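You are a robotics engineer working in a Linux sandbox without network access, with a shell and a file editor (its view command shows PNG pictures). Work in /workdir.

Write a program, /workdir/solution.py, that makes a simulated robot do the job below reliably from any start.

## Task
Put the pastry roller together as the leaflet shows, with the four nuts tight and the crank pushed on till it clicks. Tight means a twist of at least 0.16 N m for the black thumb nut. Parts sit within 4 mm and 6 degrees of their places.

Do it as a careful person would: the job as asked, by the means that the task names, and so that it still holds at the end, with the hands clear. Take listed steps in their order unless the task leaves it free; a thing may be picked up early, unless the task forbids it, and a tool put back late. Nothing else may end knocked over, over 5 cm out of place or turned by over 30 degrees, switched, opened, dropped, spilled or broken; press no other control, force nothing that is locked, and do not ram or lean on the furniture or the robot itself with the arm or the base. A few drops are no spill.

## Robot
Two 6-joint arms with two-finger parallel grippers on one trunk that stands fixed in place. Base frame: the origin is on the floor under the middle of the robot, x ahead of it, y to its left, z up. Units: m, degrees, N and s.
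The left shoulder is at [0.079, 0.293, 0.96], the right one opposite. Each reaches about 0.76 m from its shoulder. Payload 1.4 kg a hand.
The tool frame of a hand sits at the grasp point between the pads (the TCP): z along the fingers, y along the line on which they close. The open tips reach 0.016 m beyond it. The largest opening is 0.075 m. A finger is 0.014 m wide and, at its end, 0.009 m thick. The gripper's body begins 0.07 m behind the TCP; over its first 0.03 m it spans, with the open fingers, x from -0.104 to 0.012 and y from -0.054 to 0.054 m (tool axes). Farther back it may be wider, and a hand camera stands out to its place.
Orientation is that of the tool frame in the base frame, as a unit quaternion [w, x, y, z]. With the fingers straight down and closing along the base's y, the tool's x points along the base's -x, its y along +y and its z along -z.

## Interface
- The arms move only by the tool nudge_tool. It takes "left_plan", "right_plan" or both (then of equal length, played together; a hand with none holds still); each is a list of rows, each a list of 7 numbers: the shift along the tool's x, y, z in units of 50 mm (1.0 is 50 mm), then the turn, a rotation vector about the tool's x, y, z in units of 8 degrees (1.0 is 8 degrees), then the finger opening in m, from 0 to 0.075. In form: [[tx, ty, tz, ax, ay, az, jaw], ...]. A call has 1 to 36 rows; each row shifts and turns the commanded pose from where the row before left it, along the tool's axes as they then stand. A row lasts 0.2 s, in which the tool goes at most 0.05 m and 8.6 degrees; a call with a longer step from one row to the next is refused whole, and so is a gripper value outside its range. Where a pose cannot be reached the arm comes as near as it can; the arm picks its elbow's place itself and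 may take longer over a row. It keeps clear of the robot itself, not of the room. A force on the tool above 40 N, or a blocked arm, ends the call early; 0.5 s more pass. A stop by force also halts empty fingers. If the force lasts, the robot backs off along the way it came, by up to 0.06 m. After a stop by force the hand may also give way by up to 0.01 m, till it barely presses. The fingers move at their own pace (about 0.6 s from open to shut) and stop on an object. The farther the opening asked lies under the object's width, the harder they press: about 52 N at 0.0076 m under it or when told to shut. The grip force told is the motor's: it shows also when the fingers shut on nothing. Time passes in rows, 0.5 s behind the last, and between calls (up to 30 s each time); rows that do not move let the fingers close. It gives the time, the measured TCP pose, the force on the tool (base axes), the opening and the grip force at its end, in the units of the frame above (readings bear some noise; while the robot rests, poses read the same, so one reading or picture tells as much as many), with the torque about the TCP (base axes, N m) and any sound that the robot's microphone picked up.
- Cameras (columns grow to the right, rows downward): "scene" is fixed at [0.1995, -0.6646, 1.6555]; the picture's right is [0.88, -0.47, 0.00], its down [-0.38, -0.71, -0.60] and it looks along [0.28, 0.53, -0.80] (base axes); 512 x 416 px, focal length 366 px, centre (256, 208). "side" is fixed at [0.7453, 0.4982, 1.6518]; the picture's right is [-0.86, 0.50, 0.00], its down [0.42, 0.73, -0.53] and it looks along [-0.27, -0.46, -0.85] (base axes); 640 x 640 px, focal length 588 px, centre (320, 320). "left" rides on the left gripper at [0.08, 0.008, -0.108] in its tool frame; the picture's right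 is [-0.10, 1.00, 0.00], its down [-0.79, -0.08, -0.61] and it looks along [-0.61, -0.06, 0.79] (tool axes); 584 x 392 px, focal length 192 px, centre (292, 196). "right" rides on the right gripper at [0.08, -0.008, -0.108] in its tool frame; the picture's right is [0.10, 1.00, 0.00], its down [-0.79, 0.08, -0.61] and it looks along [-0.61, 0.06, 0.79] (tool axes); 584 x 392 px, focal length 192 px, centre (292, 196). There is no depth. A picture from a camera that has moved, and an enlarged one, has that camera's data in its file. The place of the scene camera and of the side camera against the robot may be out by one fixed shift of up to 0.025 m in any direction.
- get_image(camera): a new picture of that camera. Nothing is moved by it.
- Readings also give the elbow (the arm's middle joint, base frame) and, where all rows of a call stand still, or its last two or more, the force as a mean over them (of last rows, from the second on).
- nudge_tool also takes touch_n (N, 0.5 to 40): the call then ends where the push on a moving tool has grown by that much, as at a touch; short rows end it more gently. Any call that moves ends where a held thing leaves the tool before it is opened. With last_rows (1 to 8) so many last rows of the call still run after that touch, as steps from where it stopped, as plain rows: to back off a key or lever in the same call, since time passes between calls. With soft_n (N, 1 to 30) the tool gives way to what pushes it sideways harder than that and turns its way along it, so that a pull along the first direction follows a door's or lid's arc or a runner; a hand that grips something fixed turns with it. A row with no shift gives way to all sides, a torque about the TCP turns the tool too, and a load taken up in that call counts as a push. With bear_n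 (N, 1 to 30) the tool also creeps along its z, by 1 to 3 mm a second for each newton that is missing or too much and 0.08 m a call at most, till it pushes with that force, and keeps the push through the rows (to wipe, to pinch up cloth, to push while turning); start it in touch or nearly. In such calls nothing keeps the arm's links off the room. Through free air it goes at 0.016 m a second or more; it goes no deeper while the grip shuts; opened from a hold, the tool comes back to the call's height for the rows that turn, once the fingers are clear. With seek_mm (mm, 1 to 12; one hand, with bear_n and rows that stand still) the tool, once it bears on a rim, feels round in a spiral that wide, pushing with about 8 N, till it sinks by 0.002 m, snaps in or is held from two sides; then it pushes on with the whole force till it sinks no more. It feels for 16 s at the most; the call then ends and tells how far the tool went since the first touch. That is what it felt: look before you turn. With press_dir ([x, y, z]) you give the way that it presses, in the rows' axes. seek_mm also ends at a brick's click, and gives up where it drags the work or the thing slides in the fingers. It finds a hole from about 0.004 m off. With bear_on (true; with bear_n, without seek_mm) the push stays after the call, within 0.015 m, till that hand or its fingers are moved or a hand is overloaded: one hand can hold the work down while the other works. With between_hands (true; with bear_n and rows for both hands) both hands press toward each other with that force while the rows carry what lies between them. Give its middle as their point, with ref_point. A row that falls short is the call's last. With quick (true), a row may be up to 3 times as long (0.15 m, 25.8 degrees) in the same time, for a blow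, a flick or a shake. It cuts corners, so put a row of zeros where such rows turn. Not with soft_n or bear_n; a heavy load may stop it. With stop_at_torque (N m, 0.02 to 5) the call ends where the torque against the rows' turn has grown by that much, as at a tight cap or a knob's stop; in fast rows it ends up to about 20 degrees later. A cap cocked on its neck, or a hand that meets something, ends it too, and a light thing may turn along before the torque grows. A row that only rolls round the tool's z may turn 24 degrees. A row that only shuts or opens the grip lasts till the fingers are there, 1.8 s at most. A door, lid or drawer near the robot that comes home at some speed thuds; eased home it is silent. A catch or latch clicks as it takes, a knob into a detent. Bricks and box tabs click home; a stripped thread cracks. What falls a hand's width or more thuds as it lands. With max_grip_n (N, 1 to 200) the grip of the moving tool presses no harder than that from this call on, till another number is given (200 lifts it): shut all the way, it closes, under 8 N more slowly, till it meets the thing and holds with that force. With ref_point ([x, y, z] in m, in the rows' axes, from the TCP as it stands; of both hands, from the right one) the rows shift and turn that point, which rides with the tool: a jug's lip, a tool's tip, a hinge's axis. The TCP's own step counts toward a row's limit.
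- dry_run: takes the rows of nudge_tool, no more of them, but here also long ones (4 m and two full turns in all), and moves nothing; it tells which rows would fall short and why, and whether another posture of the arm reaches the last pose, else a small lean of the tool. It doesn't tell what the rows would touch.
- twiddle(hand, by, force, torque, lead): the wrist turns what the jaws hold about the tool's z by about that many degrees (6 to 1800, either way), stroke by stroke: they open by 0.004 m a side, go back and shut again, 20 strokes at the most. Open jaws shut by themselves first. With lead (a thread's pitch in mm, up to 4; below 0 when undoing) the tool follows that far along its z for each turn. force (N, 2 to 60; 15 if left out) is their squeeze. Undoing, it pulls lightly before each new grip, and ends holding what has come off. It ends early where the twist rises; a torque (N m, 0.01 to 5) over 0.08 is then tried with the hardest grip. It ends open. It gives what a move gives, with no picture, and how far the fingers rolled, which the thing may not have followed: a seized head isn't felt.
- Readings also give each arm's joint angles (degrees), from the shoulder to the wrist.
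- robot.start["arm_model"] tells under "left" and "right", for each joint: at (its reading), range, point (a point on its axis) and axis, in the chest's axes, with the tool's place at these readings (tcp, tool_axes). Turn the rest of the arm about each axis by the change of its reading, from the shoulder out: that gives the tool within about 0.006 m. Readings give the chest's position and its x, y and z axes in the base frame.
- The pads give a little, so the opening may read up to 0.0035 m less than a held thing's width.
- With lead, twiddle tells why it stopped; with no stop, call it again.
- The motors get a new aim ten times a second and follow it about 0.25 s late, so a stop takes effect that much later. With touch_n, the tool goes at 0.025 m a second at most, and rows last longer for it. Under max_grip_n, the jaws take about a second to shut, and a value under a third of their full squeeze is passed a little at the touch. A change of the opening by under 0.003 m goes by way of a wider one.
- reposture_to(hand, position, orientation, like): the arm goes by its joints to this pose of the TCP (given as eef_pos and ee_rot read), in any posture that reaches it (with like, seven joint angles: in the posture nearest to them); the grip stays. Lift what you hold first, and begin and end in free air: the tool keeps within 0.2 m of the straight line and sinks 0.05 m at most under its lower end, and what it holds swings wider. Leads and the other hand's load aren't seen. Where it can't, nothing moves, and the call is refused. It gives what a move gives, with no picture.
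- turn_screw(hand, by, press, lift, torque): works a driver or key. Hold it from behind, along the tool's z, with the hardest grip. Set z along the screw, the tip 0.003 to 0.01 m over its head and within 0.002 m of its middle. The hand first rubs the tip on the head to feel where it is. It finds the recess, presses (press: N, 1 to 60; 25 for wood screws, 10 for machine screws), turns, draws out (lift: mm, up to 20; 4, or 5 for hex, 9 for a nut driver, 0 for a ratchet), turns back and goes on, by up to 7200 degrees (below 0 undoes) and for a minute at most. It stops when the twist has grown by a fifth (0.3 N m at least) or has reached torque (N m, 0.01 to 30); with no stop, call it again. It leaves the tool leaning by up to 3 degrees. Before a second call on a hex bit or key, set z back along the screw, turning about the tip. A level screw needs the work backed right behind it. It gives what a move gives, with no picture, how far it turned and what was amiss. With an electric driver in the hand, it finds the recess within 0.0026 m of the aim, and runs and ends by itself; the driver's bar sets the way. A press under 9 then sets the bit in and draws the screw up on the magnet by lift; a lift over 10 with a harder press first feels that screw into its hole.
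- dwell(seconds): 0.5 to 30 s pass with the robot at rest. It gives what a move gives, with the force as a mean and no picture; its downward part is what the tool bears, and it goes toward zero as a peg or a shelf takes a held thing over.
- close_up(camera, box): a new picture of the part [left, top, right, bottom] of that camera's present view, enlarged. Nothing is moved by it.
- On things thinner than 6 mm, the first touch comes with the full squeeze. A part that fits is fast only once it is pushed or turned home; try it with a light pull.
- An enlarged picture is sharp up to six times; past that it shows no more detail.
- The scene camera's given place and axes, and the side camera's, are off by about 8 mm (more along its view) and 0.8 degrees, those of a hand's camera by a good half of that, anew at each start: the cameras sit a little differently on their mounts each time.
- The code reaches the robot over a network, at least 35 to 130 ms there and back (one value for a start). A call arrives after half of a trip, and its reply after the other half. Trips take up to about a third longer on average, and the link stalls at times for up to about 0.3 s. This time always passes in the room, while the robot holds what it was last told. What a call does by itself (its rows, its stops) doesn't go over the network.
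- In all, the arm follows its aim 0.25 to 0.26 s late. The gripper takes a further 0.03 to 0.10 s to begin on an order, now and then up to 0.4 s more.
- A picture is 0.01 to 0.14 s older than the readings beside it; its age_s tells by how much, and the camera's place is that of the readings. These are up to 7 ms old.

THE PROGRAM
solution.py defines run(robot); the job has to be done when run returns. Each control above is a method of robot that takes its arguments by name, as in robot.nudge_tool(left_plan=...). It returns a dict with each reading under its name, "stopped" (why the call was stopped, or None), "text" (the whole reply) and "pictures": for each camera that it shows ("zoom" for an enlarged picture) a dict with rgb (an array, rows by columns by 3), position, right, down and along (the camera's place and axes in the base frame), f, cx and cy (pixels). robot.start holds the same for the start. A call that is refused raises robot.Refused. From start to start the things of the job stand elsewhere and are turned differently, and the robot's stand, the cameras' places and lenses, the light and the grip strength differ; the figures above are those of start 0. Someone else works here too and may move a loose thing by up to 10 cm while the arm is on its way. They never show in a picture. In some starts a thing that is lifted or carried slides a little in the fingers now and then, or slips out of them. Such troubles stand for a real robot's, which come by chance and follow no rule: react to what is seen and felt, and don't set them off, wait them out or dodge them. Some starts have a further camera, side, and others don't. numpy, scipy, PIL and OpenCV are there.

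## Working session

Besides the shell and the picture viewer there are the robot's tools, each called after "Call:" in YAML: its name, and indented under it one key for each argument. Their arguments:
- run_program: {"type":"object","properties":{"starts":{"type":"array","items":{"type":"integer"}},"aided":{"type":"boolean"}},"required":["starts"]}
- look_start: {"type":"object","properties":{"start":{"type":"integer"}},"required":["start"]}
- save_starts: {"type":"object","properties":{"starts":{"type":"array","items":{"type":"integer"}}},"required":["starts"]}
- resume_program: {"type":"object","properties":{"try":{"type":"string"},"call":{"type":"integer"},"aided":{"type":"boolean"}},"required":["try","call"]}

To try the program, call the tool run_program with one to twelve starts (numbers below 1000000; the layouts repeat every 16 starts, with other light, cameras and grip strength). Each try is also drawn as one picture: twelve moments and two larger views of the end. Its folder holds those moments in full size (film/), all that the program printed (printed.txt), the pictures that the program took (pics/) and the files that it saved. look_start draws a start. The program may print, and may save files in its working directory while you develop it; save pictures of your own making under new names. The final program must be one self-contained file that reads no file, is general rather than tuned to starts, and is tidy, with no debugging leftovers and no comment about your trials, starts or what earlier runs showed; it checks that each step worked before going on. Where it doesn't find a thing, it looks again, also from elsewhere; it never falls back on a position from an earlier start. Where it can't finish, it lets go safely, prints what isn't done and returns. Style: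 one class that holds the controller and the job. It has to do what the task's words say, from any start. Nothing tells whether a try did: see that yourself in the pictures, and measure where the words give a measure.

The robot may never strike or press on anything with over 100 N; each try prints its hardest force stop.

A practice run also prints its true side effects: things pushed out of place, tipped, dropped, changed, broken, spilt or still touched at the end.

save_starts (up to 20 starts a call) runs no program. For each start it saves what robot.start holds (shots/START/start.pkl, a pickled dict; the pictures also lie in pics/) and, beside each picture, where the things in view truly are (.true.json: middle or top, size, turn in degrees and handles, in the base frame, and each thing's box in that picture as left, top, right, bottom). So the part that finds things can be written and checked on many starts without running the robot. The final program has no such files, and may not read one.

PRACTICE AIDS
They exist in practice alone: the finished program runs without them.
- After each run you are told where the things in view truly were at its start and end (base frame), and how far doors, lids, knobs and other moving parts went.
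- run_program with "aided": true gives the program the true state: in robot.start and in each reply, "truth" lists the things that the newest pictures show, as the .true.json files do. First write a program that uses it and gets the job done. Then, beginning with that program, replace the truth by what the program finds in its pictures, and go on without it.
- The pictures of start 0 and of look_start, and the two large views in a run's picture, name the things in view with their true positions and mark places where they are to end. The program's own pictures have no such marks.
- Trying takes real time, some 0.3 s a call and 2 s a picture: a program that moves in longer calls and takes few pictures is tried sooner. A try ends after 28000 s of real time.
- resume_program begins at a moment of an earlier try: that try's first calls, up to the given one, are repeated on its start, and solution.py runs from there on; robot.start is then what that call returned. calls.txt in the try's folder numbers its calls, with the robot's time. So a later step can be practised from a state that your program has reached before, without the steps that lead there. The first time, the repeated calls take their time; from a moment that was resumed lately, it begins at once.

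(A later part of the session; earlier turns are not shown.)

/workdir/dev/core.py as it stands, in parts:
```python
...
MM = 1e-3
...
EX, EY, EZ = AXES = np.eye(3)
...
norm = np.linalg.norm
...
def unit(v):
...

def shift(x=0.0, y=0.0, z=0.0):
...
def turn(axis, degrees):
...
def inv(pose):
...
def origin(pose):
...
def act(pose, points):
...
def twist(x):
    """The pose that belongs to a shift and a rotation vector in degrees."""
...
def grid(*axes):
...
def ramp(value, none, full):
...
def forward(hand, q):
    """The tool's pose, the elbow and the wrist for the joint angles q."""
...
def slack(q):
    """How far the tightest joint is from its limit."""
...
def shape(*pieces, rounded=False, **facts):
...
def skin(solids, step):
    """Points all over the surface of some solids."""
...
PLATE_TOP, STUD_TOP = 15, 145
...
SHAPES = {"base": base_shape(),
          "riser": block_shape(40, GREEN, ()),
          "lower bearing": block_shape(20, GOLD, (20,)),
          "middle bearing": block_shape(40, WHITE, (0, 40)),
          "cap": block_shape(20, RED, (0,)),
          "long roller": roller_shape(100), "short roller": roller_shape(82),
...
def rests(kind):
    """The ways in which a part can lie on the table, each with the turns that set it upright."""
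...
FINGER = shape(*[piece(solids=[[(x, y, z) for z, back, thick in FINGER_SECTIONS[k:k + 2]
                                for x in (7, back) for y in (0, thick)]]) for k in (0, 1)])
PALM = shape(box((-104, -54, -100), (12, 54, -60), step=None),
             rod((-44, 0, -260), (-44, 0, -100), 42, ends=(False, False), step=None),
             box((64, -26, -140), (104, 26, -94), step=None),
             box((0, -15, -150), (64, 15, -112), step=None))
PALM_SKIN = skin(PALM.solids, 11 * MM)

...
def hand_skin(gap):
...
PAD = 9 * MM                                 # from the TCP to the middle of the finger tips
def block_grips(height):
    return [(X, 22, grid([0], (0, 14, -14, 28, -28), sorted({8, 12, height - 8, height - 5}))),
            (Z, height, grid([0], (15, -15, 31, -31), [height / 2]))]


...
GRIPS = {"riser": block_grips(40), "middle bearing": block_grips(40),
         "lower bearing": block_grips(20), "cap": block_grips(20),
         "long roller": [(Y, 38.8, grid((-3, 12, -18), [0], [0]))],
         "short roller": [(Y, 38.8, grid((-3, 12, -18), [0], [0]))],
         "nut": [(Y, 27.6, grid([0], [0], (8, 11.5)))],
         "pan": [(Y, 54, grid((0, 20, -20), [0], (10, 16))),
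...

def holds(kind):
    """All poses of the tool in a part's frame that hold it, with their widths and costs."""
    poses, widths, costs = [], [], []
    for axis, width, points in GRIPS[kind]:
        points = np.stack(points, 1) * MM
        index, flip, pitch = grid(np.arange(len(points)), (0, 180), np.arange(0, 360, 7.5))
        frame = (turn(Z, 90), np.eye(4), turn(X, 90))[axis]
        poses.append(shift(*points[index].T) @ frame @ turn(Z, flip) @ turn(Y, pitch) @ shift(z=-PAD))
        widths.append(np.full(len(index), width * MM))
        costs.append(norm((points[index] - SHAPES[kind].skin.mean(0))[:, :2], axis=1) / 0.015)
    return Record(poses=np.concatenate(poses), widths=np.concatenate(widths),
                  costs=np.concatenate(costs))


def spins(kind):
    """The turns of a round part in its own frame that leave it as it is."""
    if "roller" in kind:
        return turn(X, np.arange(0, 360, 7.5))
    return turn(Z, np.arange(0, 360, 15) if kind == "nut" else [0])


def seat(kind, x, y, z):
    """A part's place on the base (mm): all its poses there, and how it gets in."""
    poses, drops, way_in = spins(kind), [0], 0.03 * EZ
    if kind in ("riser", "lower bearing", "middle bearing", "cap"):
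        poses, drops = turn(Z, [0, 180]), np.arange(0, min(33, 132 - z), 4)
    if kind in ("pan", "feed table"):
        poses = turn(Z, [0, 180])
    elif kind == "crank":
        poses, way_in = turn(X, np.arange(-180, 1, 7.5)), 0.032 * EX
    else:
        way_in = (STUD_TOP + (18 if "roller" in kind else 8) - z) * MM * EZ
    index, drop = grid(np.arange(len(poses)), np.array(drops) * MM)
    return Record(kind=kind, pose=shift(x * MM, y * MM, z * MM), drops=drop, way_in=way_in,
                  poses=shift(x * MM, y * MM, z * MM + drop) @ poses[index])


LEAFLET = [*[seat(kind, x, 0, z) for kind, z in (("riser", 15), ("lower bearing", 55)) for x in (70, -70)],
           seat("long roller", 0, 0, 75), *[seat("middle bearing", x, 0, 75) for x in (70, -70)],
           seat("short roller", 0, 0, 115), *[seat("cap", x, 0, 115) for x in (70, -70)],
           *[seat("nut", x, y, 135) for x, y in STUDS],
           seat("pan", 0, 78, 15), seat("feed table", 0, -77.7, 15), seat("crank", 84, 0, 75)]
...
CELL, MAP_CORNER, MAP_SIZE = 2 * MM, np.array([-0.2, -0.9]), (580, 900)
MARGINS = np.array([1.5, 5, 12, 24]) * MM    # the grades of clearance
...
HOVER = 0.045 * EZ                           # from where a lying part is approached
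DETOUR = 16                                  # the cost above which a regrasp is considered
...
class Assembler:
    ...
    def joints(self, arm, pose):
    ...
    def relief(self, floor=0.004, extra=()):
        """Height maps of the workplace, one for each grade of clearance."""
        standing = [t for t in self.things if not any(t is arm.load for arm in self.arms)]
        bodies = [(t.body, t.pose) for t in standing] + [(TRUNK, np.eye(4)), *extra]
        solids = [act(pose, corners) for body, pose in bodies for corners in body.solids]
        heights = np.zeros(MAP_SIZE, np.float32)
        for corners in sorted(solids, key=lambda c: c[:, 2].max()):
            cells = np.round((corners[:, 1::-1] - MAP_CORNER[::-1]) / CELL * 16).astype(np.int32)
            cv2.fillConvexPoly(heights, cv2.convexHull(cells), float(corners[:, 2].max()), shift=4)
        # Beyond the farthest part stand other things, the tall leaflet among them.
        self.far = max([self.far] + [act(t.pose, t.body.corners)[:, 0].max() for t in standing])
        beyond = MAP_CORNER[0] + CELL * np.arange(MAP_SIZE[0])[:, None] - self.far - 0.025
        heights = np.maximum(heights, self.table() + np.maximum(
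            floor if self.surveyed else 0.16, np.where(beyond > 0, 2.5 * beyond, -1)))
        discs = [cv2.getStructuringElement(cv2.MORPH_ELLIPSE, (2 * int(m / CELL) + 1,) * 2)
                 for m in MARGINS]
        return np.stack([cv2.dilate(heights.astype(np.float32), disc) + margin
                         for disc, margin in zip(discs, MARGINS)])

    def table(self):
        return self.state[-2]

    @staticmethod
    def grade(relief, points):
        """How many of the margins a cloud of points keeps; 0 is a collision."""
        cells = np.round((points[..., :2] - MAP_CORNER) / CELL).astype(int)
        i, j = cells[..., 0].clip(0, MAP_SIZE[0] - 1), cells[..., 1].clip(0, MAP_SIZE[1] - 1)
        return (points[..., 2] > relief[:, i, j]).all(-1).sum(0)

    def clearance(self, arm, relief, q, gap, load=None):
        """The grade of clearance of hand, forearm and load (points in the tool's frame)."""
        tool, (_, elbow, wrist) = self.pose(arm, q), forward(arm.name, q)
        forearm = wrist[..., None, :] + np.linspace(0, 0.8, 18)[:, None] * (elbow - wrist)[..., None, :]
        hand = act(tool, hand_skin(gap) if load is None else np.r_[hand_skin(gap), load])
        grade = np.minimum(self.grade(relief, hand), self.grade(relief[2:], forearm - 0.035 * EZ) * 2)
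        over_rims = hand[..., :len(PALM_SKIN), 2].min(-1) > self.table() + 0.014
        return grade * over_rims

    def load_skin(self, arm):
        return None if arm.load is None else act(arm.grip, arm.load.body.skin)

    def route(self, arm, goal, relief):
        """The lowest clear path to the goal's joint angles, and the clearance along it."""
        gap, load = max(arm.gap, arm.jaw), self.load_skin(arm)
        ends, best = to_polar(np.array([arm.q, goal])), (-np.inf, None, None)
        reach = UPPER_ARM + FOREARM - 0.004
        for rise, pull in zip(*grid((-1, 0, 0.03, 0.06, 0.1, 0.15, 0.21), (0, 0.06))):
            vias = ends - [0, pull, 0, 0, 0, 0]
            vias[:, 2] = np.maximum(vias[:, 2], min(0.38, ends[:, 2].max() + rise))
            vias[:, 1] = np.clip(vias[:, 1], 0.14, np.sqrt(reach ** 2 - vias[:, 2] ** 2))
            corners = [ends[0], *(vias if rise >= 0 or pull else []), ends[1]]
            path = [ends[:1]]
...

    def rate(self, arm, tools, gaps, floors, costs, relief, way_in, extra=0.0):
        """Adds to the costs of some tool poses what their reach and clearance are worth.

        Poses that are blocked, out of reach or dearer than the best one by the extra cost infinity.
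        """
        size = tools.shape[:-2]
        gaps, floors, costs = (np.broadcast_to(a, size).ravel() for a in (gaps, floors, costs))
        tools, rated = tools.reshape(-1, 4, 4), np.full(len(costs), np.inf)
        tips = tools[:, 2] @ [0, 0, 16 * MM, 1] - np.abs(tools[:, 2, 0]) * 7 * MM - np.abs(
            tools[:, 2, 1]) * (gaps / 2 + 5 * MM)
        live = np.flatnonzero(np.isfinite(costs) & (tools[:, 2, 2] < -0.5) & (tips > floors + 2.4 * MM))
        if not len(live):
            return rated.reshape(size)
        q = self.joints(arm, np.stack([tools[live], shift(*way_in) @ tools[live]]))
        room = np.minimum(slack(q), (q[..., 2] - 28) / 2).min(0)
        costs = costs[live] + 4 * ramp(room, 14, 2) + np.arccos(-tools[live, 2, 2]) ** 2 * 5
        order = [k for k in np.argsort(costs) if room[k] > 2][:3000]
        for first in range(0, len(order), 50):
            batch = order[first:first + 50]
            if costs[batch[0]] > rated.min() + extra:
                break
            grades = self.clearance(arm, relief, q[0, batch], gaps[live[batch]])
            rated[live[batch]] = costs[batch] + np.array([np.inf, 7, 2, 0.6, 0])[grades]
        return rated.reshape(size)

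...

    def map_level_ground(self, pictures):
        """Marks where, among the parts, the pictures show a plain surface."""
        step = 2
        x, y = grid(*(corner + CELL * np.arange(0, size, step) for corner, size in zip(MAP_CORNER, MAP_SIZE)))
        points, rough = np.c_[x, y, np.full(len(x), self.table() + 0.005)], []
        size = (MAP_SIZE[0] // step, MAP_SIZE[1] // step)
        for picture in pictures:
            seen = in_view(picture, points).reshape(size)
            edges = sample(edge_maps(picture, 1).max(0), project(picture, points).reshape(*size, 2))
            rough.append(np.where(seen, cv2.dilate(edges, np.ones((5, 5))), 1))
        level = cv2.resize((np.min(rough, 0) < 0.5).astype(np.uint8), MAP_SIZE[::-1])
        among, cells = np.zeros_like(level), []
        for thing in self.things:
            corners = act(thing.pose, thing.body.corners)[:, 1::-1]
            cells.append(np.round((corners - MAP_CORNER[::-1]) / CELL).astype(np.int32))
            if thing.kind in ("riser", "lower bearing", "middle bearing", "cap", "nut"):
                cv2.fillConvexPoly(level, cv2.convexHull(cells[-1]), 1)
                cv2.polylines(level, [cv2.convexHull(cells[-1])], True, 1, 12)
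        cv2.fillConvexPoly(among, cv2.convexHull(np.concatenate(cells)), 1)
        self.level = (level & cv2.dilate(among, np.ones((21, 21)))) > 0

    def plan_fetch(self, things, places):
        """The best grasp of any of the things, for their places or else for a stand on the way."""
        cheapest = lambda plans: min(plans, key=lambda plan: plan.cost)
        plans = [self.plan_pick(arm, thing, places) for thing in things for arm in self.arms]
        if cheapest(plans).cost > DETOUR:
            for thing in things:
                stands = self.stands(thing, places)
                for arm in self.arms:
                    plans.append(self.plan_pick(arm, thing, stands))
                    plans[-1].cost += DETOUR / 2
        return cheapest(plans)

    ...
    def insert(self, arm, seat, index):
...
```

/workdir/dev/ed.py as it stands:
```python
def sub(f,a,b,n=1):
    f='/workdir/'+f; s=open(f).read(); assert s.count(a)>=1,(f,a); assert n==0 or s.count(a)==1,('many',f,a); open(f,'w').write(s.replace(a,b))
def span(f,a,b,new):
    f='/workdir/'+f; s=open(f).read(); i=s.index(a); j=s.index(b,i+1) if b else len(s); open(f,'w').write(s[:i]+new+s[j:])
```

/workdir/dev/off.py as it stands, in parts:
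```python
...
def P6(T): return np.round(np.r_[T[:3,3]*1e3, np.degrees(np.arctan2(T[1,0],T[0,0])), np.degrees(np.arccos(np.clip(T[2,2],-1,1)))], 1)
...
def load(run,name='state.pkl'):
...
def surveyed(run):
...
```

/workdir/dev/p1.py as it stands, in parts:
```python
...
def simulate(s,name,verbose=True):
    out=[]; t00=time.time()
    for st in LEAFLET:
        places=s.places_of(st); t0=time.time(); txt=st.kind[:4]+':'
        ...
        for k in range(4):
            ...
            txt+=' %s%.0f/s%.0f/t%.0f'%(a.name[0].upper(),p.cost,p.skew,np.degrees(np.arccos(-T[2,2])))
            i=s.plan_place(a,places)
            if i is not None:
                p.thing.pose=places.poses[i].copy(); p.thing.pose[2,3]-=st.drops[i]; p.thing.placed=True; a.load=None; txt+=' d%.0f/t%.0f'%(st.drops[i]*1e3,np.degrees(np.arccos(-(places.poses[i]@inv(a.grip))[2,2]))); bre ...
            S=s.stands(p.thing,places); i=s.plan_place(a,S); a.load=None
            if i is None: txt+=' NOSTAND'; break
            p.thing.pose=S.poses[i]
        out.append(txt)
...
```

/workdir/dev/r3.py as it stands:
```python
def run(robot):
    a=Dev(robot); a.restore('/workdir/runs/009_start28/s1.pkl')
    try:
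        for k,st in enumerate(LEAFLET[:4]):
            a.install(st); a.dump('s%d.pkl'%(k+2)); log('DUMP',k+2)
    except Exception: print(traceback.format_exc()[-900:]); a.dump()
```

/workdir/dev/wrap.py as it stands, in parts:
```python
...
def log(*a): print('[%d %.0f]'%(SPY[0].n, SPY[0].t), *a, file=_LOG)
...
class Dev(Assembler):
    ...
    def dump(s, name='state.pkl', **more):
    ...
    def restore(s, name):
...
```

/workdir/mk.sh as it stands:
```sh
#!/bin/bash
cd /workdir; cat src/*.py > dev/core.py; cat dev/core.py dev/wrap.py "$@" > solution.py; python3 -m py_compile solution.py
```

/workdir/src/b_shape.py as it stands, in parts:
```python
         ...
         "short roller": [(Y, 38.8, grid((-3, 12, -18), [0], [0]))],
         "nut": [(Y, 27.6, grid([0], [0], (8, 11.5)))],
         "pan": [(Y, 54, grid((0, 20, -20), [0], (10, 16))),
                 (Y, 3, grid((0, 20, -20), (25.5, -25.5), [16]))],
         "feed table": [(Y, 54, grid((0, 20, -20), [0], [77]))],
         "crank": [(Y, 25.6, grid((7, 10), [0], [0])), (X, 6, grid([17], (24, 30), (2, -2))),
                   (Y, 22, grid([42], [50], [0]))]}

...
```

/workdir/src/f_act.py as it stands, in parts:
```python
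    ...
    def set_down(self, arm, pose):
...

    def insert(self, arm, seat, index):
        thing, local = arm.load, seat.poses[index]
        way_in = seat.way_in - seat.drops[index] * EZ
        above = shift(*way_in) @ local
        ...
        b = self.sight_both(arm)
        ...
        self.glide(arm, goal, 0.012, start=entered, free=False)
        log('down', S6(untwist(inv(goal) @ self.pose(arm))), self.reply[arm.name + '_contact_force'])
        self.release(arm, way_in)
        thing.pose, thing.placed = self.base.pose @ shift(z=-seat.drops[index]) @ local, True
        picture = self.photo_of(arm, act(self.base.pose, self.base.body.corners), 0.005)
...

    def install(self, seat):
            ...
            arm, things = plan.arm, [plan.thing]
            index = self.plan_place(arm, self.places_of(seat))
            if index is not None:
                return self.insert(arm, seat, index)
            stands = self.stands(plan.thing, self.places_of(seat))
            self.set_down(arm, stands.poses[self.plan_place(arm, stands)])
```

View /workdir/v/a.png

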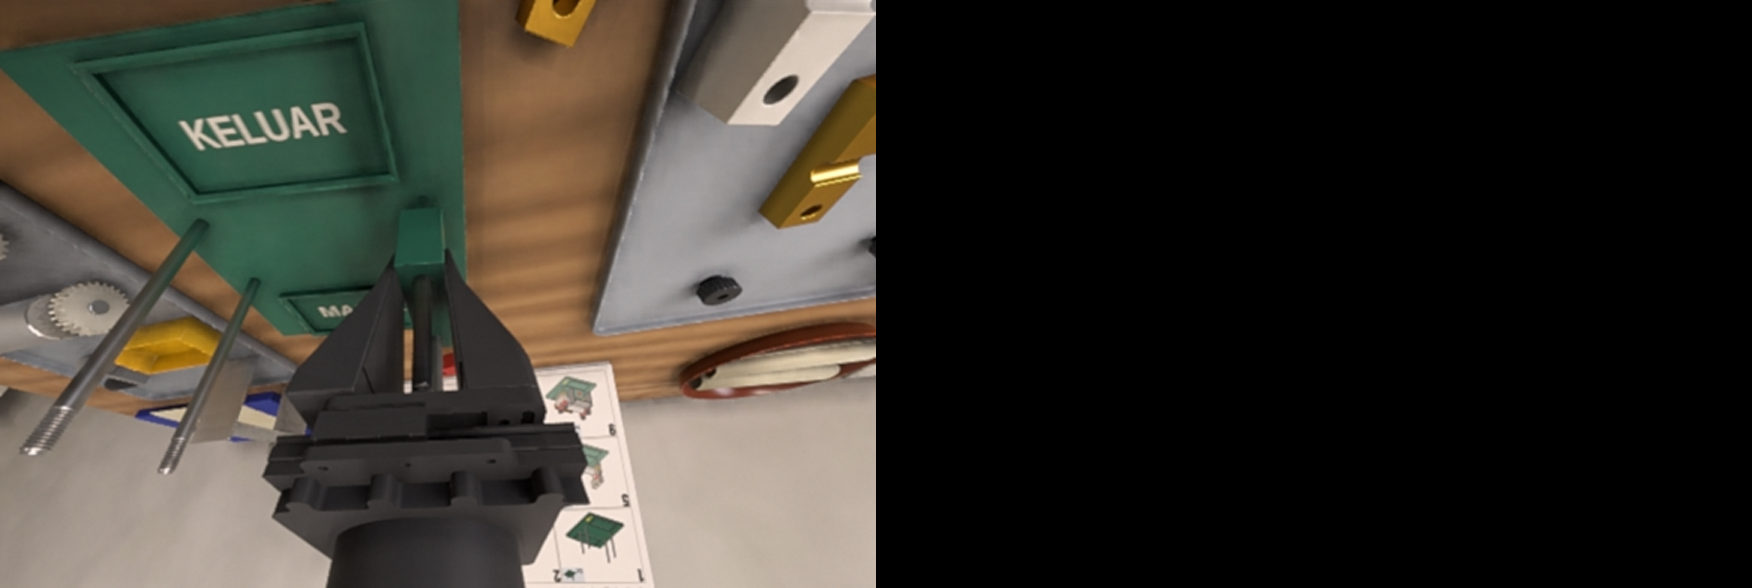

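```bash
cd /workdir && cat > /tmp/e.py <<'EOF'
import sys; sys.path.insert(0,'/workdir/dev')
from ed import *
sub('src/b_shape.py','PALM_SKIN = skin(PALM.solids, 11 * MM)','''PALM_SKIN = np.r_[skin(PALM.solids, 18 * MM),
                  np.stack(grid(np.linspace(-104, 12, 18), np.linspace(-54, 54, 17), [-59]), 1) * MM]''')
sub('src/b_shape.py','sorted({8, 12, height - 8, height - 5})','height - np.array([12, 8, 4.5])')
span('src/b_shape.py','def seat(','LEAFLET','''def seat(kind, x, y, z):
    """A part's place on the base (mm): all its poses there, its way in, and how far it may sink."""
    poses, drop, way_in = spins(kind), 0, (STUD_TOP + (18 if "roller" in kind else 8) - z) * EZ
    if kind in ("riser", "lower bearing", "middle bearing", "cap"):
        poses, drop = turn(Z, [0, 180]), min(32, 134 - z)
    elif kind in ("pan", "feed table"):
        poses, way_in = turn(Z, [0, 180]), 20 * EZ
    elif kind == "crank":
        poses, way_in = turn(X, np.arange(-180, 1, 7.5)), 28 * EX
    pose = shift(x * MM, y * MM, z * MM)
    return Record(kind=kind, pose=pose, poses=pose @ poses, way_in=way_in * MM, drop=drop * MM)


''')
span('src/d_ctl.py','    @staticmethod\n    def grade','    def load_skin','''    @staticmethod
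    def sunk(relief, points):
        """How deep a cloud of points lies in each of the height maps."""
        cells = ((points[..., :2] - MAP_CORNER) / CELL + 0.5).astype(int)
        i, j = cells[..., 0].clip(0, MAP_SIZE[0] - 1), cells[..., 1].clip(0, MAP_SIZE[1] - 1)
        return (relief[i, j] - points[..., 2:]).max(-2)

    def shortfall(self, arm, relief, q, gap, load=None):
        """How much higher hand, forearm and load (points in the tool's frame) have to be for
        each grade of clearance."""
        tool, (_, elbow, wrist) = self.pose(arm, q), forward(arm.name, q)
        forearm = wrist[..., None, :] + np.linspace(0, 0.8, 18)[:, None] * (elbow - wrist)[..., None, :]
        hand = act(tool, hand_skin(gap) if load is None else np.r_[hand_skin(gap), load])
        rims = self.table() + 0.014 - hand[..., :len(PALM_SKIN), 2].min(-1, keepdims=True)
        return np.maximum(np.maximum(self.sunk(relief, hand), rims),
                          self.sunk(relief, forearm - 0.035 * EZ)[..., [2, 2, 3, 3]])

    def clearance(self, *arguments):
        """How many of the margins are kept; 0 is a collision."""
        return (self.shortfall(*arguments) < 0).sum(-1)

''')
sub('src/d_ctl.py','for disc, margin in zip(discs, MARGINS)])','for disc, margin in zip(discs, MARGINS)], -1)')
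span('src/e_plan.py','    def rate(','    def map_level_ground','''    def rate(self, arm, tools, gaps, floors, costs, relief, way_in, drop=0.0):
        """Chooses from each row of tool poses the cheapest, counting reach and clearance in.

        Gives the costs (infinite where none will do), the columns, and how much higher than its
        pose the tool has to stop.
        """
        size = tools.shape[:2]
        gaps, floors, costs = (np.broadcast_to(a, size).copy() for a in (gaps, floors, costs))
        tips = (tools[..., 2, :] @ [0, 0, 16 * MM, 1] - np.abs(tools[..., 2, 0]) * 7 * MM
                - np.abs(tools[..., 2, 1]) * (gaps / 2 + 5 * MM))
        live = np.isfinite(costs) & (tools[..., 2, 2] < -0.5) & (tips > floors + 2.4 * MM)
        q, room = np.zeros(size + (6,)), np.zeros(size)
        both = self.joints(arm, np.stack([tools[live], shift(*way_in) @ tools[live]]))
        q[live], room[live] = both[0], np.minimum(slack(both), (both[..., 2] - 28) / 2).min(0)
        costs += np.where(room > 2, 4 * ramp(room, 14, 2), np.inf)
        costs += 5 * np.arccos(np.clip(-tools[..., 2, 2], -1, 1)) ** 2
        best = Record(costs=np.full(size[0], np.inf), columns=np.zeros(size[0], int),
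                      lifts=np.zeros(size[0]))
        order, width = np.argsort(costs), 50 if size[0] == 1 else 1
        for first in range(0, min(size[1], 40 * width), width):
            rows, ranks = np.nonzero(np.take_along_axis(costs, order[:, first:first + width], 1)
                                     < best.costs[:, None] - (first > 4 * width) * 3)
            columns = order[rows, first + ranks]
            lifts = self.shortfall(arm, relief, q[rows, columns], gaps[rows, columns]).clip(0)
            totals = (costs[rows, columns][:, None] + [7, 2, 0.6, 0]
                      + np.where(lifts > drop, np.inf, lifts / 0.006))
            for row, column, total, lift in zip(rows, columns, totals, lifts):
                if total.min() < best.costs[row]:
                    best.costs[row], best.columns[row] = total.min(), column
                    best.lifts[row] = lift[total.argmin()]
        return best

    def rate_places(self, arm, kind, places, hold, relief):
        """For each of the holds: the best of the places to put a part."""
        return self.rate(arm, places.poses @ hold.poses[:, None], hold.widths[:, None] + 9 * MM,
                         act(places.poses, SHAPES[kind].corners)[..., 2].min(1),
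                         places.costs + hold.costs[:, None], relief, places.way_in, places.drop)

    def plan_pick(self, arm, thing, places, relief):
        """The cheapest grasp by which the arm can take a thing and put it to one of the places."""
        poses = thing.pose @ spins(thing.kind)
        hold = holds(thing.kind, poses)
        onward = self.rate_places(arm, thing.kind, places, hold, relief).costs
        # A far part may have to be taken askew; the closing fingers then turn it.
        askew = len(poses) == 1 and thing.kind not in ("feed table", "crank")
        spin, index, yaw, roll, room = grid(
            np.arange(len(poses)), np.flatnonzero(np.isfinite(onward)),
            (0, 15, -15, 30, -30, 45, -45) if askew else [0],
            (0, 8, -8, 16, -16, 24, -24) if askew or thing.kind == "nut" else [0], (12 * MM, 20 * MM))
        if not len(index):
            return Record(cost=np.inf)
        pads = poses[spin] @ hold.poses[index] @ shift(z=PAD)
        centres = shift(*origin(pads).T)
        tilts = twist(np.c_[np.zeros((len(roll), 3)), unit(np.cross(EZ, pads[:, :3, 1])) * roll[:, None]])
        tools = centres @ turn(Z, yaw) @ tilts @ inv(centres) @ pads @ shift(z=-PAD)
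        gaps = np.minimum(0.075, hold.widths[index] / np.cos(np.radians(yaw)) + room
                          + 0.02 * np.tan(np.radians(np.abs(yaw) + np.abs(roll) / 2)))
        best = self.rate(arm, tools[None], gaps, act(thing.pose, thing.body.corners)[:, 2].min(),
                         onward[index] + np.abs(yaw) / 5 + np.abs(roll) / 2 - room / 0.008,
                         relief, HOVER)
        k = best.columns[0]
        return Record(cost=best.costs[0], arm=arm, thing=thing, offset=inv(thing.pose) @ tools[k],
                      gap=gaps[k], width=hold.widths[index[k]], skew=abs(yaw[k]) + abs(roll[k]),
                      grip=inv(spins(thing.kind)[spin[k]] @ hold.poses[index[k]]))

    def plan_place(self, arm, places):
        """The pose in which to let go of the load, at the cheapest of the places, or None."""
        hold = Record(poses=inv(arm.grip)[None], widths=np.array([arm.width]), costs=np.zeros(1))
        best = self.rate_places(arm, arm.load.kind, places, hold, self.relief(floor=-1))
        if np.isfinite(best.costs[0]):
            return shift(z=best.lifts[0]) @ places.poses[best.columns[0]]

    def places_of(self, seat):
        return Record(poses=self.base.pose @ seat.poses, costs=np.zeros(len(seat.poses)),
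                      way_in=self.base.pose[:3, :3] @ seat.way_in, drop=seat.drop)

    def stands(self, thing, places, relief):
        """Free places on the table from which a thing is a step nearer to its places."""
        kind, ways = thing.kind, rests(thing.kind)
        present = max(ways, key=lambda way: abs(way[0][2, :3] @ thing.pose[2, :3] + 0.01))[1]
        rest, turns = max((way for way in ways if way[1] < max(present, 1)), key=lambda way: way[1])
        x, y, yaw = grid(np.arange(0.22, 0.6, 0.015), np.arange(-0.6, 0.6, 0.015),
                         np.arange(0, 360, 15) if kind != "nut" or turns else [0])
        poses = shift(x, y, self.table()) @ turn(Z, yaw) @ rest
        points = act(poses, thing.body.skin[::max(1, len(thing.body.skin) // 50)])
        i, j = np.moveaxis(((points[..., :2] - MAP_CORNER) / CELL + 0.5).astype(int), -1, 0)
        costs = np.where((self.level[i, j] & (relief[i, j, 2] < self.table())).all(1), 0, np.inf)
        costs += 2 * (relief[i, j, 3] > self.table()).any(1)
        for end in (thing.pose, places.poses[0]):
            costs += 2 * (norm(origin(poses - end)[:, :2], axis=1) / 0.3) ** 2
        chosen = np.argsort(costs + np.random.default_rng(0).exponential(20, len(costs)))[:200]
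        poses, costs = poses[chosen], costs[chosen]
        if not turns:
            hold, onward = holds(kind, rest @ spins(kind)), []
            tools = (poses[:, None, None] @ spins(kind)[::2, None] @ hold.poses).reshape(len(poses), -1, 4, 4)
            for arm in self.arms:
                ahead = self.rate_places(arm, kind, places, hold, relief).costs
                onward.append(self.rate(arm, tools, np.resize(hold.widths, tools.shape[1]) + 0.02,
                                        self.table(), np.resize(ahead, tools.shape[1]), relief, HOVER).costs)
            costs = costs + np.min(onward, 0)
        poses = (poses[:, None] @ spins(kind)).reshape(-1, 4, 4)
        return Record(poses=poses, costs=np.repeat(costs, len(spins(kind))), way_in=HOVER, drop=0.0)

''')
span('src/e_plan.py','    def plan_fetch',None,'''    def plan_fetch(self, things, places):
        """The best grasp of any of the things, for their places or else for a stand on the way."""
        relief = self.relief(floor=-1)
        plans = [self.plan_pick(arm, thing, places, relief) for thing in things for arm in self.arms]
        if min(plan.cost for plan in plans) > DETOUR:
            for thing in things:
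                stands = self.stands(thing, places, relief)
                plans += [self.plan_pick(arm, thing, stands, relief) for arm in self.arms]
        return min(plans, key=lambda plan: plan.cost)
''')
span('src/b_shape.py','def holds(','def spins','''def holds(kind, lying):
    """The tool's poses in a part's frame that hold it from above if it lies in one of the given
    poses, with their widths and costs."""
    poses, widths, costs = [], [], []
    for axis, width, points in GRIPS[kind]:
        points = np.stack(points, 1) * MM
        index, flip, pitch = grid(np.arange(len(points)), (0, 180), np.arange(0, 360, 7.5))
        frame = (turn(Z, 90), np.eye(4), turn(X, 90))[axis]
        poses.append(shift(*points[index].T) @ frame @ turn(Z, flip) @ turn(Y, pitch) @ shift(z=-PAD))
        widths.append(np.full(len(index), width * MM))
        costs.append(norm((points[index] - SHAPES[kind].skin.mean(0))[:, :2], axis=1) / 0.015)
    poses, widths, costs = map(np.concatenate, (poses, widths, costs))
    tools = lying[:, None] @ poses
    usable = ((tools[..., 2, 2] < -0.55) & (np.abs(tools[..., 2, 1]) < 0.3)).any(0)
    if "roller" in kind:
        usable &= poses[:, 2, 2] < 0
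    return Record(poses=poses[usable], widths=widths[usable], costs=costs[usable])


''')
sub('dev/p1.py','''            i=s.plan_place(a,places)
            if i is not None:
                p.thing.pose=places.poses[i].copy(); p.thing.pose[2,3]-=st.drops[i]; p.thing.placed=True; a.load=None; txt+=' d%.0f/t%.0f'%(st.drops[i]*1e3,np.degrees(np.arccos(-(places.poses[i]@inv(a.grip))[2,2]))); break
            S=s.stands(p.thing,places); i=s.plan_place(a,S); a.load=None
            if i is None: txt+=' NOSTAND'; break
            p.thing.pose=S.poses[i]''','''            G=s.plan_place(a,places)
            if G is not None:
                d=G[2,3]-places.poses[0][2,3]; p.thing.pose=shift(z=-d)@G; p.thing.placed=True; a.load=None; txt+=' d%.0f/t%.0f'%(d*1e3,np.degrees(np.arccos(-(G@inv(a.grip))[2,2]))); break
            S=s.stands(p.thing,places,s.relief(floor=-1)); G=s.plan_place(a,S); a.load=None
            if G is None: txt+=' NOSTAND'; break
            p.thing.pose=G''')
sub('dev/p0.py','r[0]','r[...,0]')
EOF
python3 /tmp/e.py; ./mk.sh dev/r3.py; python3 -c "
import sys; sys.path.insert(0,'dev')
from core import *
print(len(PALM_SKIN),len(FINGER.skin))"; export OMP_NUM_THREADS=1; (timeout 500 python3 dev/p1.py 009_start{19,17} & timeout 500 python3 dev/p1.py 009_start{28,30}; wait)
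```

```text
721 352
start19 11s base [ 346.6 -159.6  -93.1] rise: R7/s0/t15 d25/t15 | rise: L9/s0/t23 d27/t23 | lowe: R12/s0/t23 d7/t23 | lowe: L6/s0/t15 d11/t15 | long: R7/s0/t15 d0/t21 | midd: R6/s0/t38 d0/t38 | midd: L4/s0/t23 d0/t23 | shor: R3/s0/t7 d0/t11 | cap: R4/s0/t1 d16/t0 | cap: L7/s0/t14 d16/t15 | nut: R2/s0/t0 d0/t0 | nut: R9/s0/t15 d0/t15 | nut: L8/s0/t15 d0/t15 | nut: NOPLAN[[620, 106, -1]] | pan: R3/s0/t2 d0/t0 | feed: R3/s0/t21 d0/t23 | cran: NOPLAN[[445, -501, -89]]
start28 18s base [311.7 -61.4  81. ] rise: L7/s0/t2 d30/t0 | rise: L11/s0/t15 R7/s0/t15 d25/t15 | lowe: L3/s0/t1 d10/t0 | lowe: R15/s30/t15 d10/t15 | long: R1/s0/t15 d0/t15 | midd: L2/s0/t1 d0/t0 | midd: R5/s0/t15 d0/t15 | shor: R0/s0/t0 d0/t0 | cap: L4/s0/t2 d15/t0 | cap: L8/s0/t29 d19/t30 | nut: L2/s0/t0 d0/t0 | nut: L2/s0/t0 d0/t0 | nut: L3/s0/t15 d0/t15 | nut: L8/s0/t15 d0/t15 | pan: R3/s0/t3 d0/t0 | feed: R3/s0/t21 d0/t23 | cran: R2/s0/t8 d0/t8
start17 16s base [439.3 -50.8 -90.3] rise: L11/s0/t46 d6/t45 | rise: L9/s0/t16 d29/t15 | lowe: L11/s0/t38 d0/t38 | lowe: L10/s8/t17 d16/t15 | long: R5/s0/t17 d0/t21 | midd: L9/s0/t46 d0/t45 | midd: L8/s8/t25 d0/t23 | shor: R2/s0/t7 d0/t8 | cap: L14/s0/t38 d13/t38 | cap: L21/s45/t38 d16/t38 | nut: R2/s0/t7 d0/t8 | nut: L4/s0/t0 R2/s0/t8 d0/t8 | nut: L8/s0/t14 d0/t15 | nut: L2/s0/t15 d0/t15 | pan: L23/s30/t39 d0/t38 | feed: R3/s0/t20 d0/t23 | cran: R6/s0/t9 d0/t8
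start30 11s base [ 358.9 -206.6  -87.6] rise: R10/s0/t31 d22/t30 | rise: R15/s15/t38 d27/t38 | lowe: R6/s0/t23 d7/t23 | lowe: L8/s0/t39 d0/t38 | long: R4/s0/t16 d0/t15 | midd: R11/s0/t45 d0/t45 | midd: L10/s0/t30 d0/t30 | shor: R0/s0/t1 d0/t0 | cap: R8/s0/t31 d18/t30 | cap: L14/s15/t37 d16/t38 | nut: R2/s0/t0 d0/t0 | nut: R2/s0/t1 d0/t0 | nut: L4/s0/t0 R2/s0/t8 d0/t8 | nut: L8/s0/t15 d0/t15 | pan: R3/s0/t3 d0/t0 | feed: NOPLAN[[589, -191, 113]] | cran: R3/s0/t7 d0/t8
```

```bash
cd /workdir && cat > dev/p2.py <<'EOF'
from off import *
def upto(s,n,keep):
    for st in LEAFLET[:n]:
        t=[t for t in s.things if t.kind==st.kind and not t.placed and t is not keep][0]; t.placed=True; t.pose=s.base.pose@st.pose
def probe(run,n,near):
    s=surveyed(run); st=LEAFLET[n]; t=min([t for t in s.things if t.kind==st.kind],key=lambda t:norm(origin(t.pose)[:2]-near)); upto(s,n,t)
    R=s.relief(floor=-1); pl=s.places_of(st); h=holds(t.kind,t.pose@spins(t.kind)); print(run,t.kind,P6(t.pose),len(h.poses),'far',s.far,s.table())
    S=s.stands(t,pl,R); print(' stands',np.isfinite(S.costs).sum(),S.costs.min())
    free=Record(poses=t.pose@spins(t.kind),costs=np.zeros(len(spins(t.kind))),way_in=HOVER,drop=0.)
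    for a in s.arms:
        o=s.rate_places(a,t.kind,pl,h,R).costs; o2=s.rate_places(a,t.kind,S,h,R).costs; o3=s.rate_places(a,t.kind,free,h,R).costs
        print('  ',a.name,'seat',np.isfinite(o).sum(),o.min(),'stands',np.isfinite(o2).sum(),o2.min(),'here',np.isfinite(o3).sum(),o3.min(),'pick',s.plan_pick(a,t,free,R).cost)
    return s,t
if __name__=='__main__':
  probe('009_start19',13,(.62,.1)); probe('009_start19',16,(0,0)); probe('009_start30',15,(0,0))
EOF
python3 dev/p2.py
```

```text
009_start19 nut [620.5 106.6 739.1  -1.6   0.2] 60 far 0.6343618554031909 0.7403510018559136
 stands 4320 4.158998178066563
   left seat 10 2.344366815218935 stands 10 4.160670396025449 here 0 inf pick inf
   right seat 10 2.344366815218935 stands 10 4.439661818863079 here 0 inf pick inf
009_start19 crank [ 445.7 -501.4  751.1  -89.6    2.9] 210 far 0.62 0.7403510018559136
 stands 84 10.868971797560606
   left seat 0 inf stands 89 20.76910646471383 here 0 inf pick inf
   right seat 20 1.7174093214415789 stands 93 11.673774543685473 here 0 inf pick inf
009_start30 feed table [ 589.4 -191.5  746.4  113.1    1.7] 90 far 0.635441076862339 0.7447490480597065
 stands 193 5.738938844211528
   left seat 12 6.289453123797117 stands 90 6.739100225440856 here 0 inf pick inf
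   right seat 18 2.8054691765429767 stands 90 6.1160397741794466 here 0 inf pick inf
```

```bash
cd /workdir && cat > dev/p3.py <<'EOF'
from p2 import *
for args,ai in ((('009_start19',13,(.62,.1)),0),(('009_start19',16,(0,0)),1)):
    s,t=probe(*args); a=s.arms[ai]; R=s.relief(floor=-1); P=t.pose@spins(t.kind); h=holds(t.kind,P)
    T=(P@h.poses[:,None]).reshape(-1,4,4); W=np.repeat(h.widths,len(P)); q=s.joints(a,T); q2=s.joints(a,shift(*HOVER)@T)
    room=np.minimum(np.minimum(slack(q),slack(q2)),(np.minimum(q,q2)[:,2]-28)/2); ok=room>2; print(ok.sum(),room.max())
    sf=s.shortfall(a,R,q[ok],W[ok]+.012); k=np.argsort(sf[:,0])[:4]
    for i in k:
        pts=act(T[ok][i],hand_skin(W[ok][i]+.012)); d=s.sunk(R,pts[:,None])[:,0]
        print(sf[i]*1e3,P6(T[ok][i]),W[ok][i],hand_skin(W[ok][i]+.012)[d.argmax()]*1e3,d.max(),pts[d.argmax()])
EOF
python3 dev/p3.py
```

```text
009_start19 nut [620.5 106.6 739.1  -1.6   0.2] 60 far 0.6343618554031909 0.7403510018559136
 stands 4320 4.158998178066563
   left seat 10 2.344366815218935 stands 10 4.160670396025449 here 0 inf pick inf
   right seat 10 2.344366815218935 stands 10 4.439661818863079 here 0 inf pick inf
132 30.721842300900306
[-33.88 -33.88  28.09  40.09] [616.1 106.8 758.4 178.4 150.2] 0.027600000000000003 [-22.12   0.   -59.  ] -0.0619512510695005 [0.61 0.11 0.82]
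[-33.88 -33.88  28.09  40.09] [616.1 106.8 758.4 178.4 150.2] 0.027600000000000003 [-22.12   0.   -59.  ] -0.0619512510695005 [0.61 0.11 0.82]
[-33.87 -33.87  28.1   40.1 ] [ 616.2  105.6  758.4 -166.6  150.2] 0.027600000000000003 [-104.  -54.  -59.] -0.047893071377855145 [0.69 0.07 0.86]
[-33.87 -33.87  28.1   40.1 ] [ 616.2  105.6  758.4 -166.6  150.2] 0.027600000000000003 [-104.  -54.  -59.] -0.047893071377855145 [0.69 0.07 0.86]
009_start19 crank [ 445.7 -501.4  751.1  -89.6    2.9] 210 far 0.62 0.7403510018559136
 stands 84 10.868971797560606
   left seat 0 inf stands 89 20.76910646471383 here 0 inf pick inf
   right seat 20 1.7174093214415789 stands 93 11.673774543685473 here 0 inf pick inf
82 46.43483940892898
[-51.45  11.19  31.47  45.27] [ 496.3 -541.8  757.8   90.8  171.6] 0.022 [ 12.  -40.5 -59. ] -0.051451395719851134 [ 0.46 -0.52  0.82]
[-36.44   9.24  32.19  45.98] [ 496.3 -540.7  757.6   91.1  164.3] 0.022 [  7.  -17.  -41.6] -0.03643813049011835 [ 0.48 -0.52  0.8 ]
[-20.71  13.    32.75  46.54] [ 496.3 -539.6  757.2   91.6  156.9] 0.022 [  7.  -17.  -27.8] -0.020708588163768082 [ 0.48 -0.52  0.78]
[-11.21  11.52  33.16  46.95] [ 496.2 -538.5  756.6   92.   149.4] 0.022 [  7.   -25.31 -19.75] -0.011213260056278318 [ 0.47 -0.52  0.77]
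```

```bash
cd /workdir && cat > /tmp/e.py <<'EOF'
import sys; sys.path.insert(0,'/workdir/dev')
from ed import *
sub('src/b_shape.py','grid([0], [0], (8, 11.5))','grid([0], [0], (8, 11.5, 14))')
sub('src/b_shape.py','''[(Y, 54, grid((0, 20, -20), [0], [77]))],''','''[(Y, 54, grid((0, 20, -20), [0], [77])), (X, 3, grid((52.5, -52.5), [0], [91]))],''')
sub('src/b_shape.py','''[(Y, 25.6, grid((7, 10), [0], [0])), (X, 6, grid([17], (24, 30), (2, -2))),
                   (Y, 22, grid([42], [50], [0]))]}''','''[(X, 6, grid([17], (25, 28), (3, -3))), (Y, 22, grid([44], [50], (2, -2)))]}''')
sub('src/f_act.py','''    def insert(self, arm, seat, index):
        thing, local = arm.load, seat.poses[index]
        way_in = seat.way_in - seat.drops[index] * EZ''','''    def insert(self, arm, seat, pose):
        thing, local = arm.load, inv(self.base.pose) @ pose
        drop = origin(local - seat.pose)[2]
        way_in = seat.way_in - drop * EZ''')
sub('src/f_act.py','shift(z=-seat.drops[index])','shift(z=-drop)')
sub('src/f_act.py','''            index = self.plan_place(arm, self.places_of(seat))
            if index is not None:
                return self.insert(arm, seat, index)
            stands = self.stands(plan.thing, self.places_of(seat))
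            self.set_down(arm, stands.poses[self.plan_place(arm, stands)])''','''            pose = self.plan_place(arm, self.places_of(seat))
            if pose is not None:
                return self.insert(arm, seat, pose)
            stands = self.stands(plan.thing, self.places_of(seat), self.relief(floor=-1))
            self.set_down(arm, self.plan_place(arm, stands))''')
sub('src/f_act.py',"log('down',","log('down drop %.0f' % (drop*1e3),")
EOF
python3 /tmp/e.py; cat > dev/r3.py <<'EOF'
def run(robot):
    a=Dev(robot); a.restore('/workdir/runs/012_start28/s2.pkl')
    try:
        for k,st in list(enumerate(LEAFLET))[1:10]:
            a.install(st); a.dump('s%d.pkl'%(k+2)); log('DUMP',k+2)
    except Exception: print(traceback.format_exc()[-900:]); a.dump()
EOF
./mk.sh dev/r3.py; sed -n '87,88p' runs/012_start28/calls.txt
```

```text
87 123.8 s close_up
88 131.1 s nudge_tool
```

Call:
resume_program:
  try: "012_start28"
  call: 87

```text
start 28: the program ran to its end; ended at 491 s after 263 calls; force stops 0; side effects: pr upper1 is still touched; picture: runs/014_start28/film.png
truly, at the start (base frame, m): pastry roller base middle [0.314, -0.067, 0.812], turned 80.0 degrees; riser block middle [0.341, 0.169, 0.764], turned 53.0 degrees; riser block middle [0.235, 0.353, 0.764], turned -105.0 degrees; lower bearing middle [0.34, 0.235, 0.754], turned -90.0 degrees; lower bearing middle [0.206, 0.097, 0.75], turned -121.0 degrees; middle bearing middle [0.246, 0.163, 0.764], turned 73.0 degrees; middle bearing middle [0.308, 0.493, 0.76], turned -109.0 degrees; bearing cap middle [0.454, 0.384, 0.754], turned -89.0 degrees; bearing cap middle [0.541, -0.02, 0.75], turned 15.0 degrees; long drive roller middle [0.236, -0.367, 0.767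], turned 180.0 degrees; short top roller middle [0.311, -0.358, 0.767], turned 180.0 degrees; feed table middle [0.508, -0.275, 0.789], turned 3.0 degrees; flour pan middle [0.39, -0.305, 0.757], turned -90.0 degrees; black thumb nut middle [0.435, 0.337, 0.753], turned -102.0 degrees; black thumb nut middle [0.282, 0.292, 0.753], turned -168.0 degrees; black thumb nut middle [0.224, 0.423, 0.749], turned 77.0 degrees
truly, at the end (base frame, m): pastry roller base middle [0.314, -0.067, 0.812], turned 80.0 degrees; riser block middle [0.326, 0.001, 0.776], turned 80.0 degrees; riser block middle [0.301, -0.136, 0.776], turned -100.0 degrees; lower bearing middle [0.326, 0.001, 0.806], turned -100.0 degrees; lower bearing middle [0.301, -0.136, 0.806], turned -100.0 degrees; middle bearing middle [0.301, -0.137, 0.836], turned -100.0 degrees; middle bearing middle [0.325, 0.002, 0.836], turned -99.0 degrees; bearing cap middle [0.326, 0.002, 0.881], turned -100.0 degrees; bearing cap middle [0.301, -0.137, 0.883], turned 80.0 degrees; long drive roller middle [0.314, -0.064, 0.816], turned -10.0 degrees; short top roller middle [0.312, -0.073, 0.856], turned -9.0 degrees; feed table middle [0.508, -0.275, 0.789], turned 3.0 degrees; flour pan middle [0.39, -0.305, 0.757], turned -90.0 degrees; black thumb nut middle [0.468, 0.316, 0.756], turned -39.0 degrees; black thumb nut middle [0.321, 0.336, 0.753], turned -173.0 degrees; black thumb nut middle [0.224, 0.421, 0.749], turned 77.0 degrees
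t, pose)
           ~~~~~~~~~~~^^^^^^^^^^^^^^^^^
  File "solution.py", line 1379, in insert
    log('  seen', S6(untwist(inv(above) @ inv(b) @ self.pose(arm) @ arm.grip)))
                                          ~~~^^^
  File "solution.py", line 44, in inv
    return np.linalg.inv(pose)
           ~~~~~~~~~~~~~^^^^^^
    _assert_stacked_square(a)
    ~~~~~~~~~~~~~~~~~~~~~~^^^
    raise LinAlgError('%d-dimensional array given. Array must be '
            'at least two-dimensional' % a.ndim)
numpy.linalg.LinAlgError: 0-dimensional array given. Array must be at least two-dimensional
```

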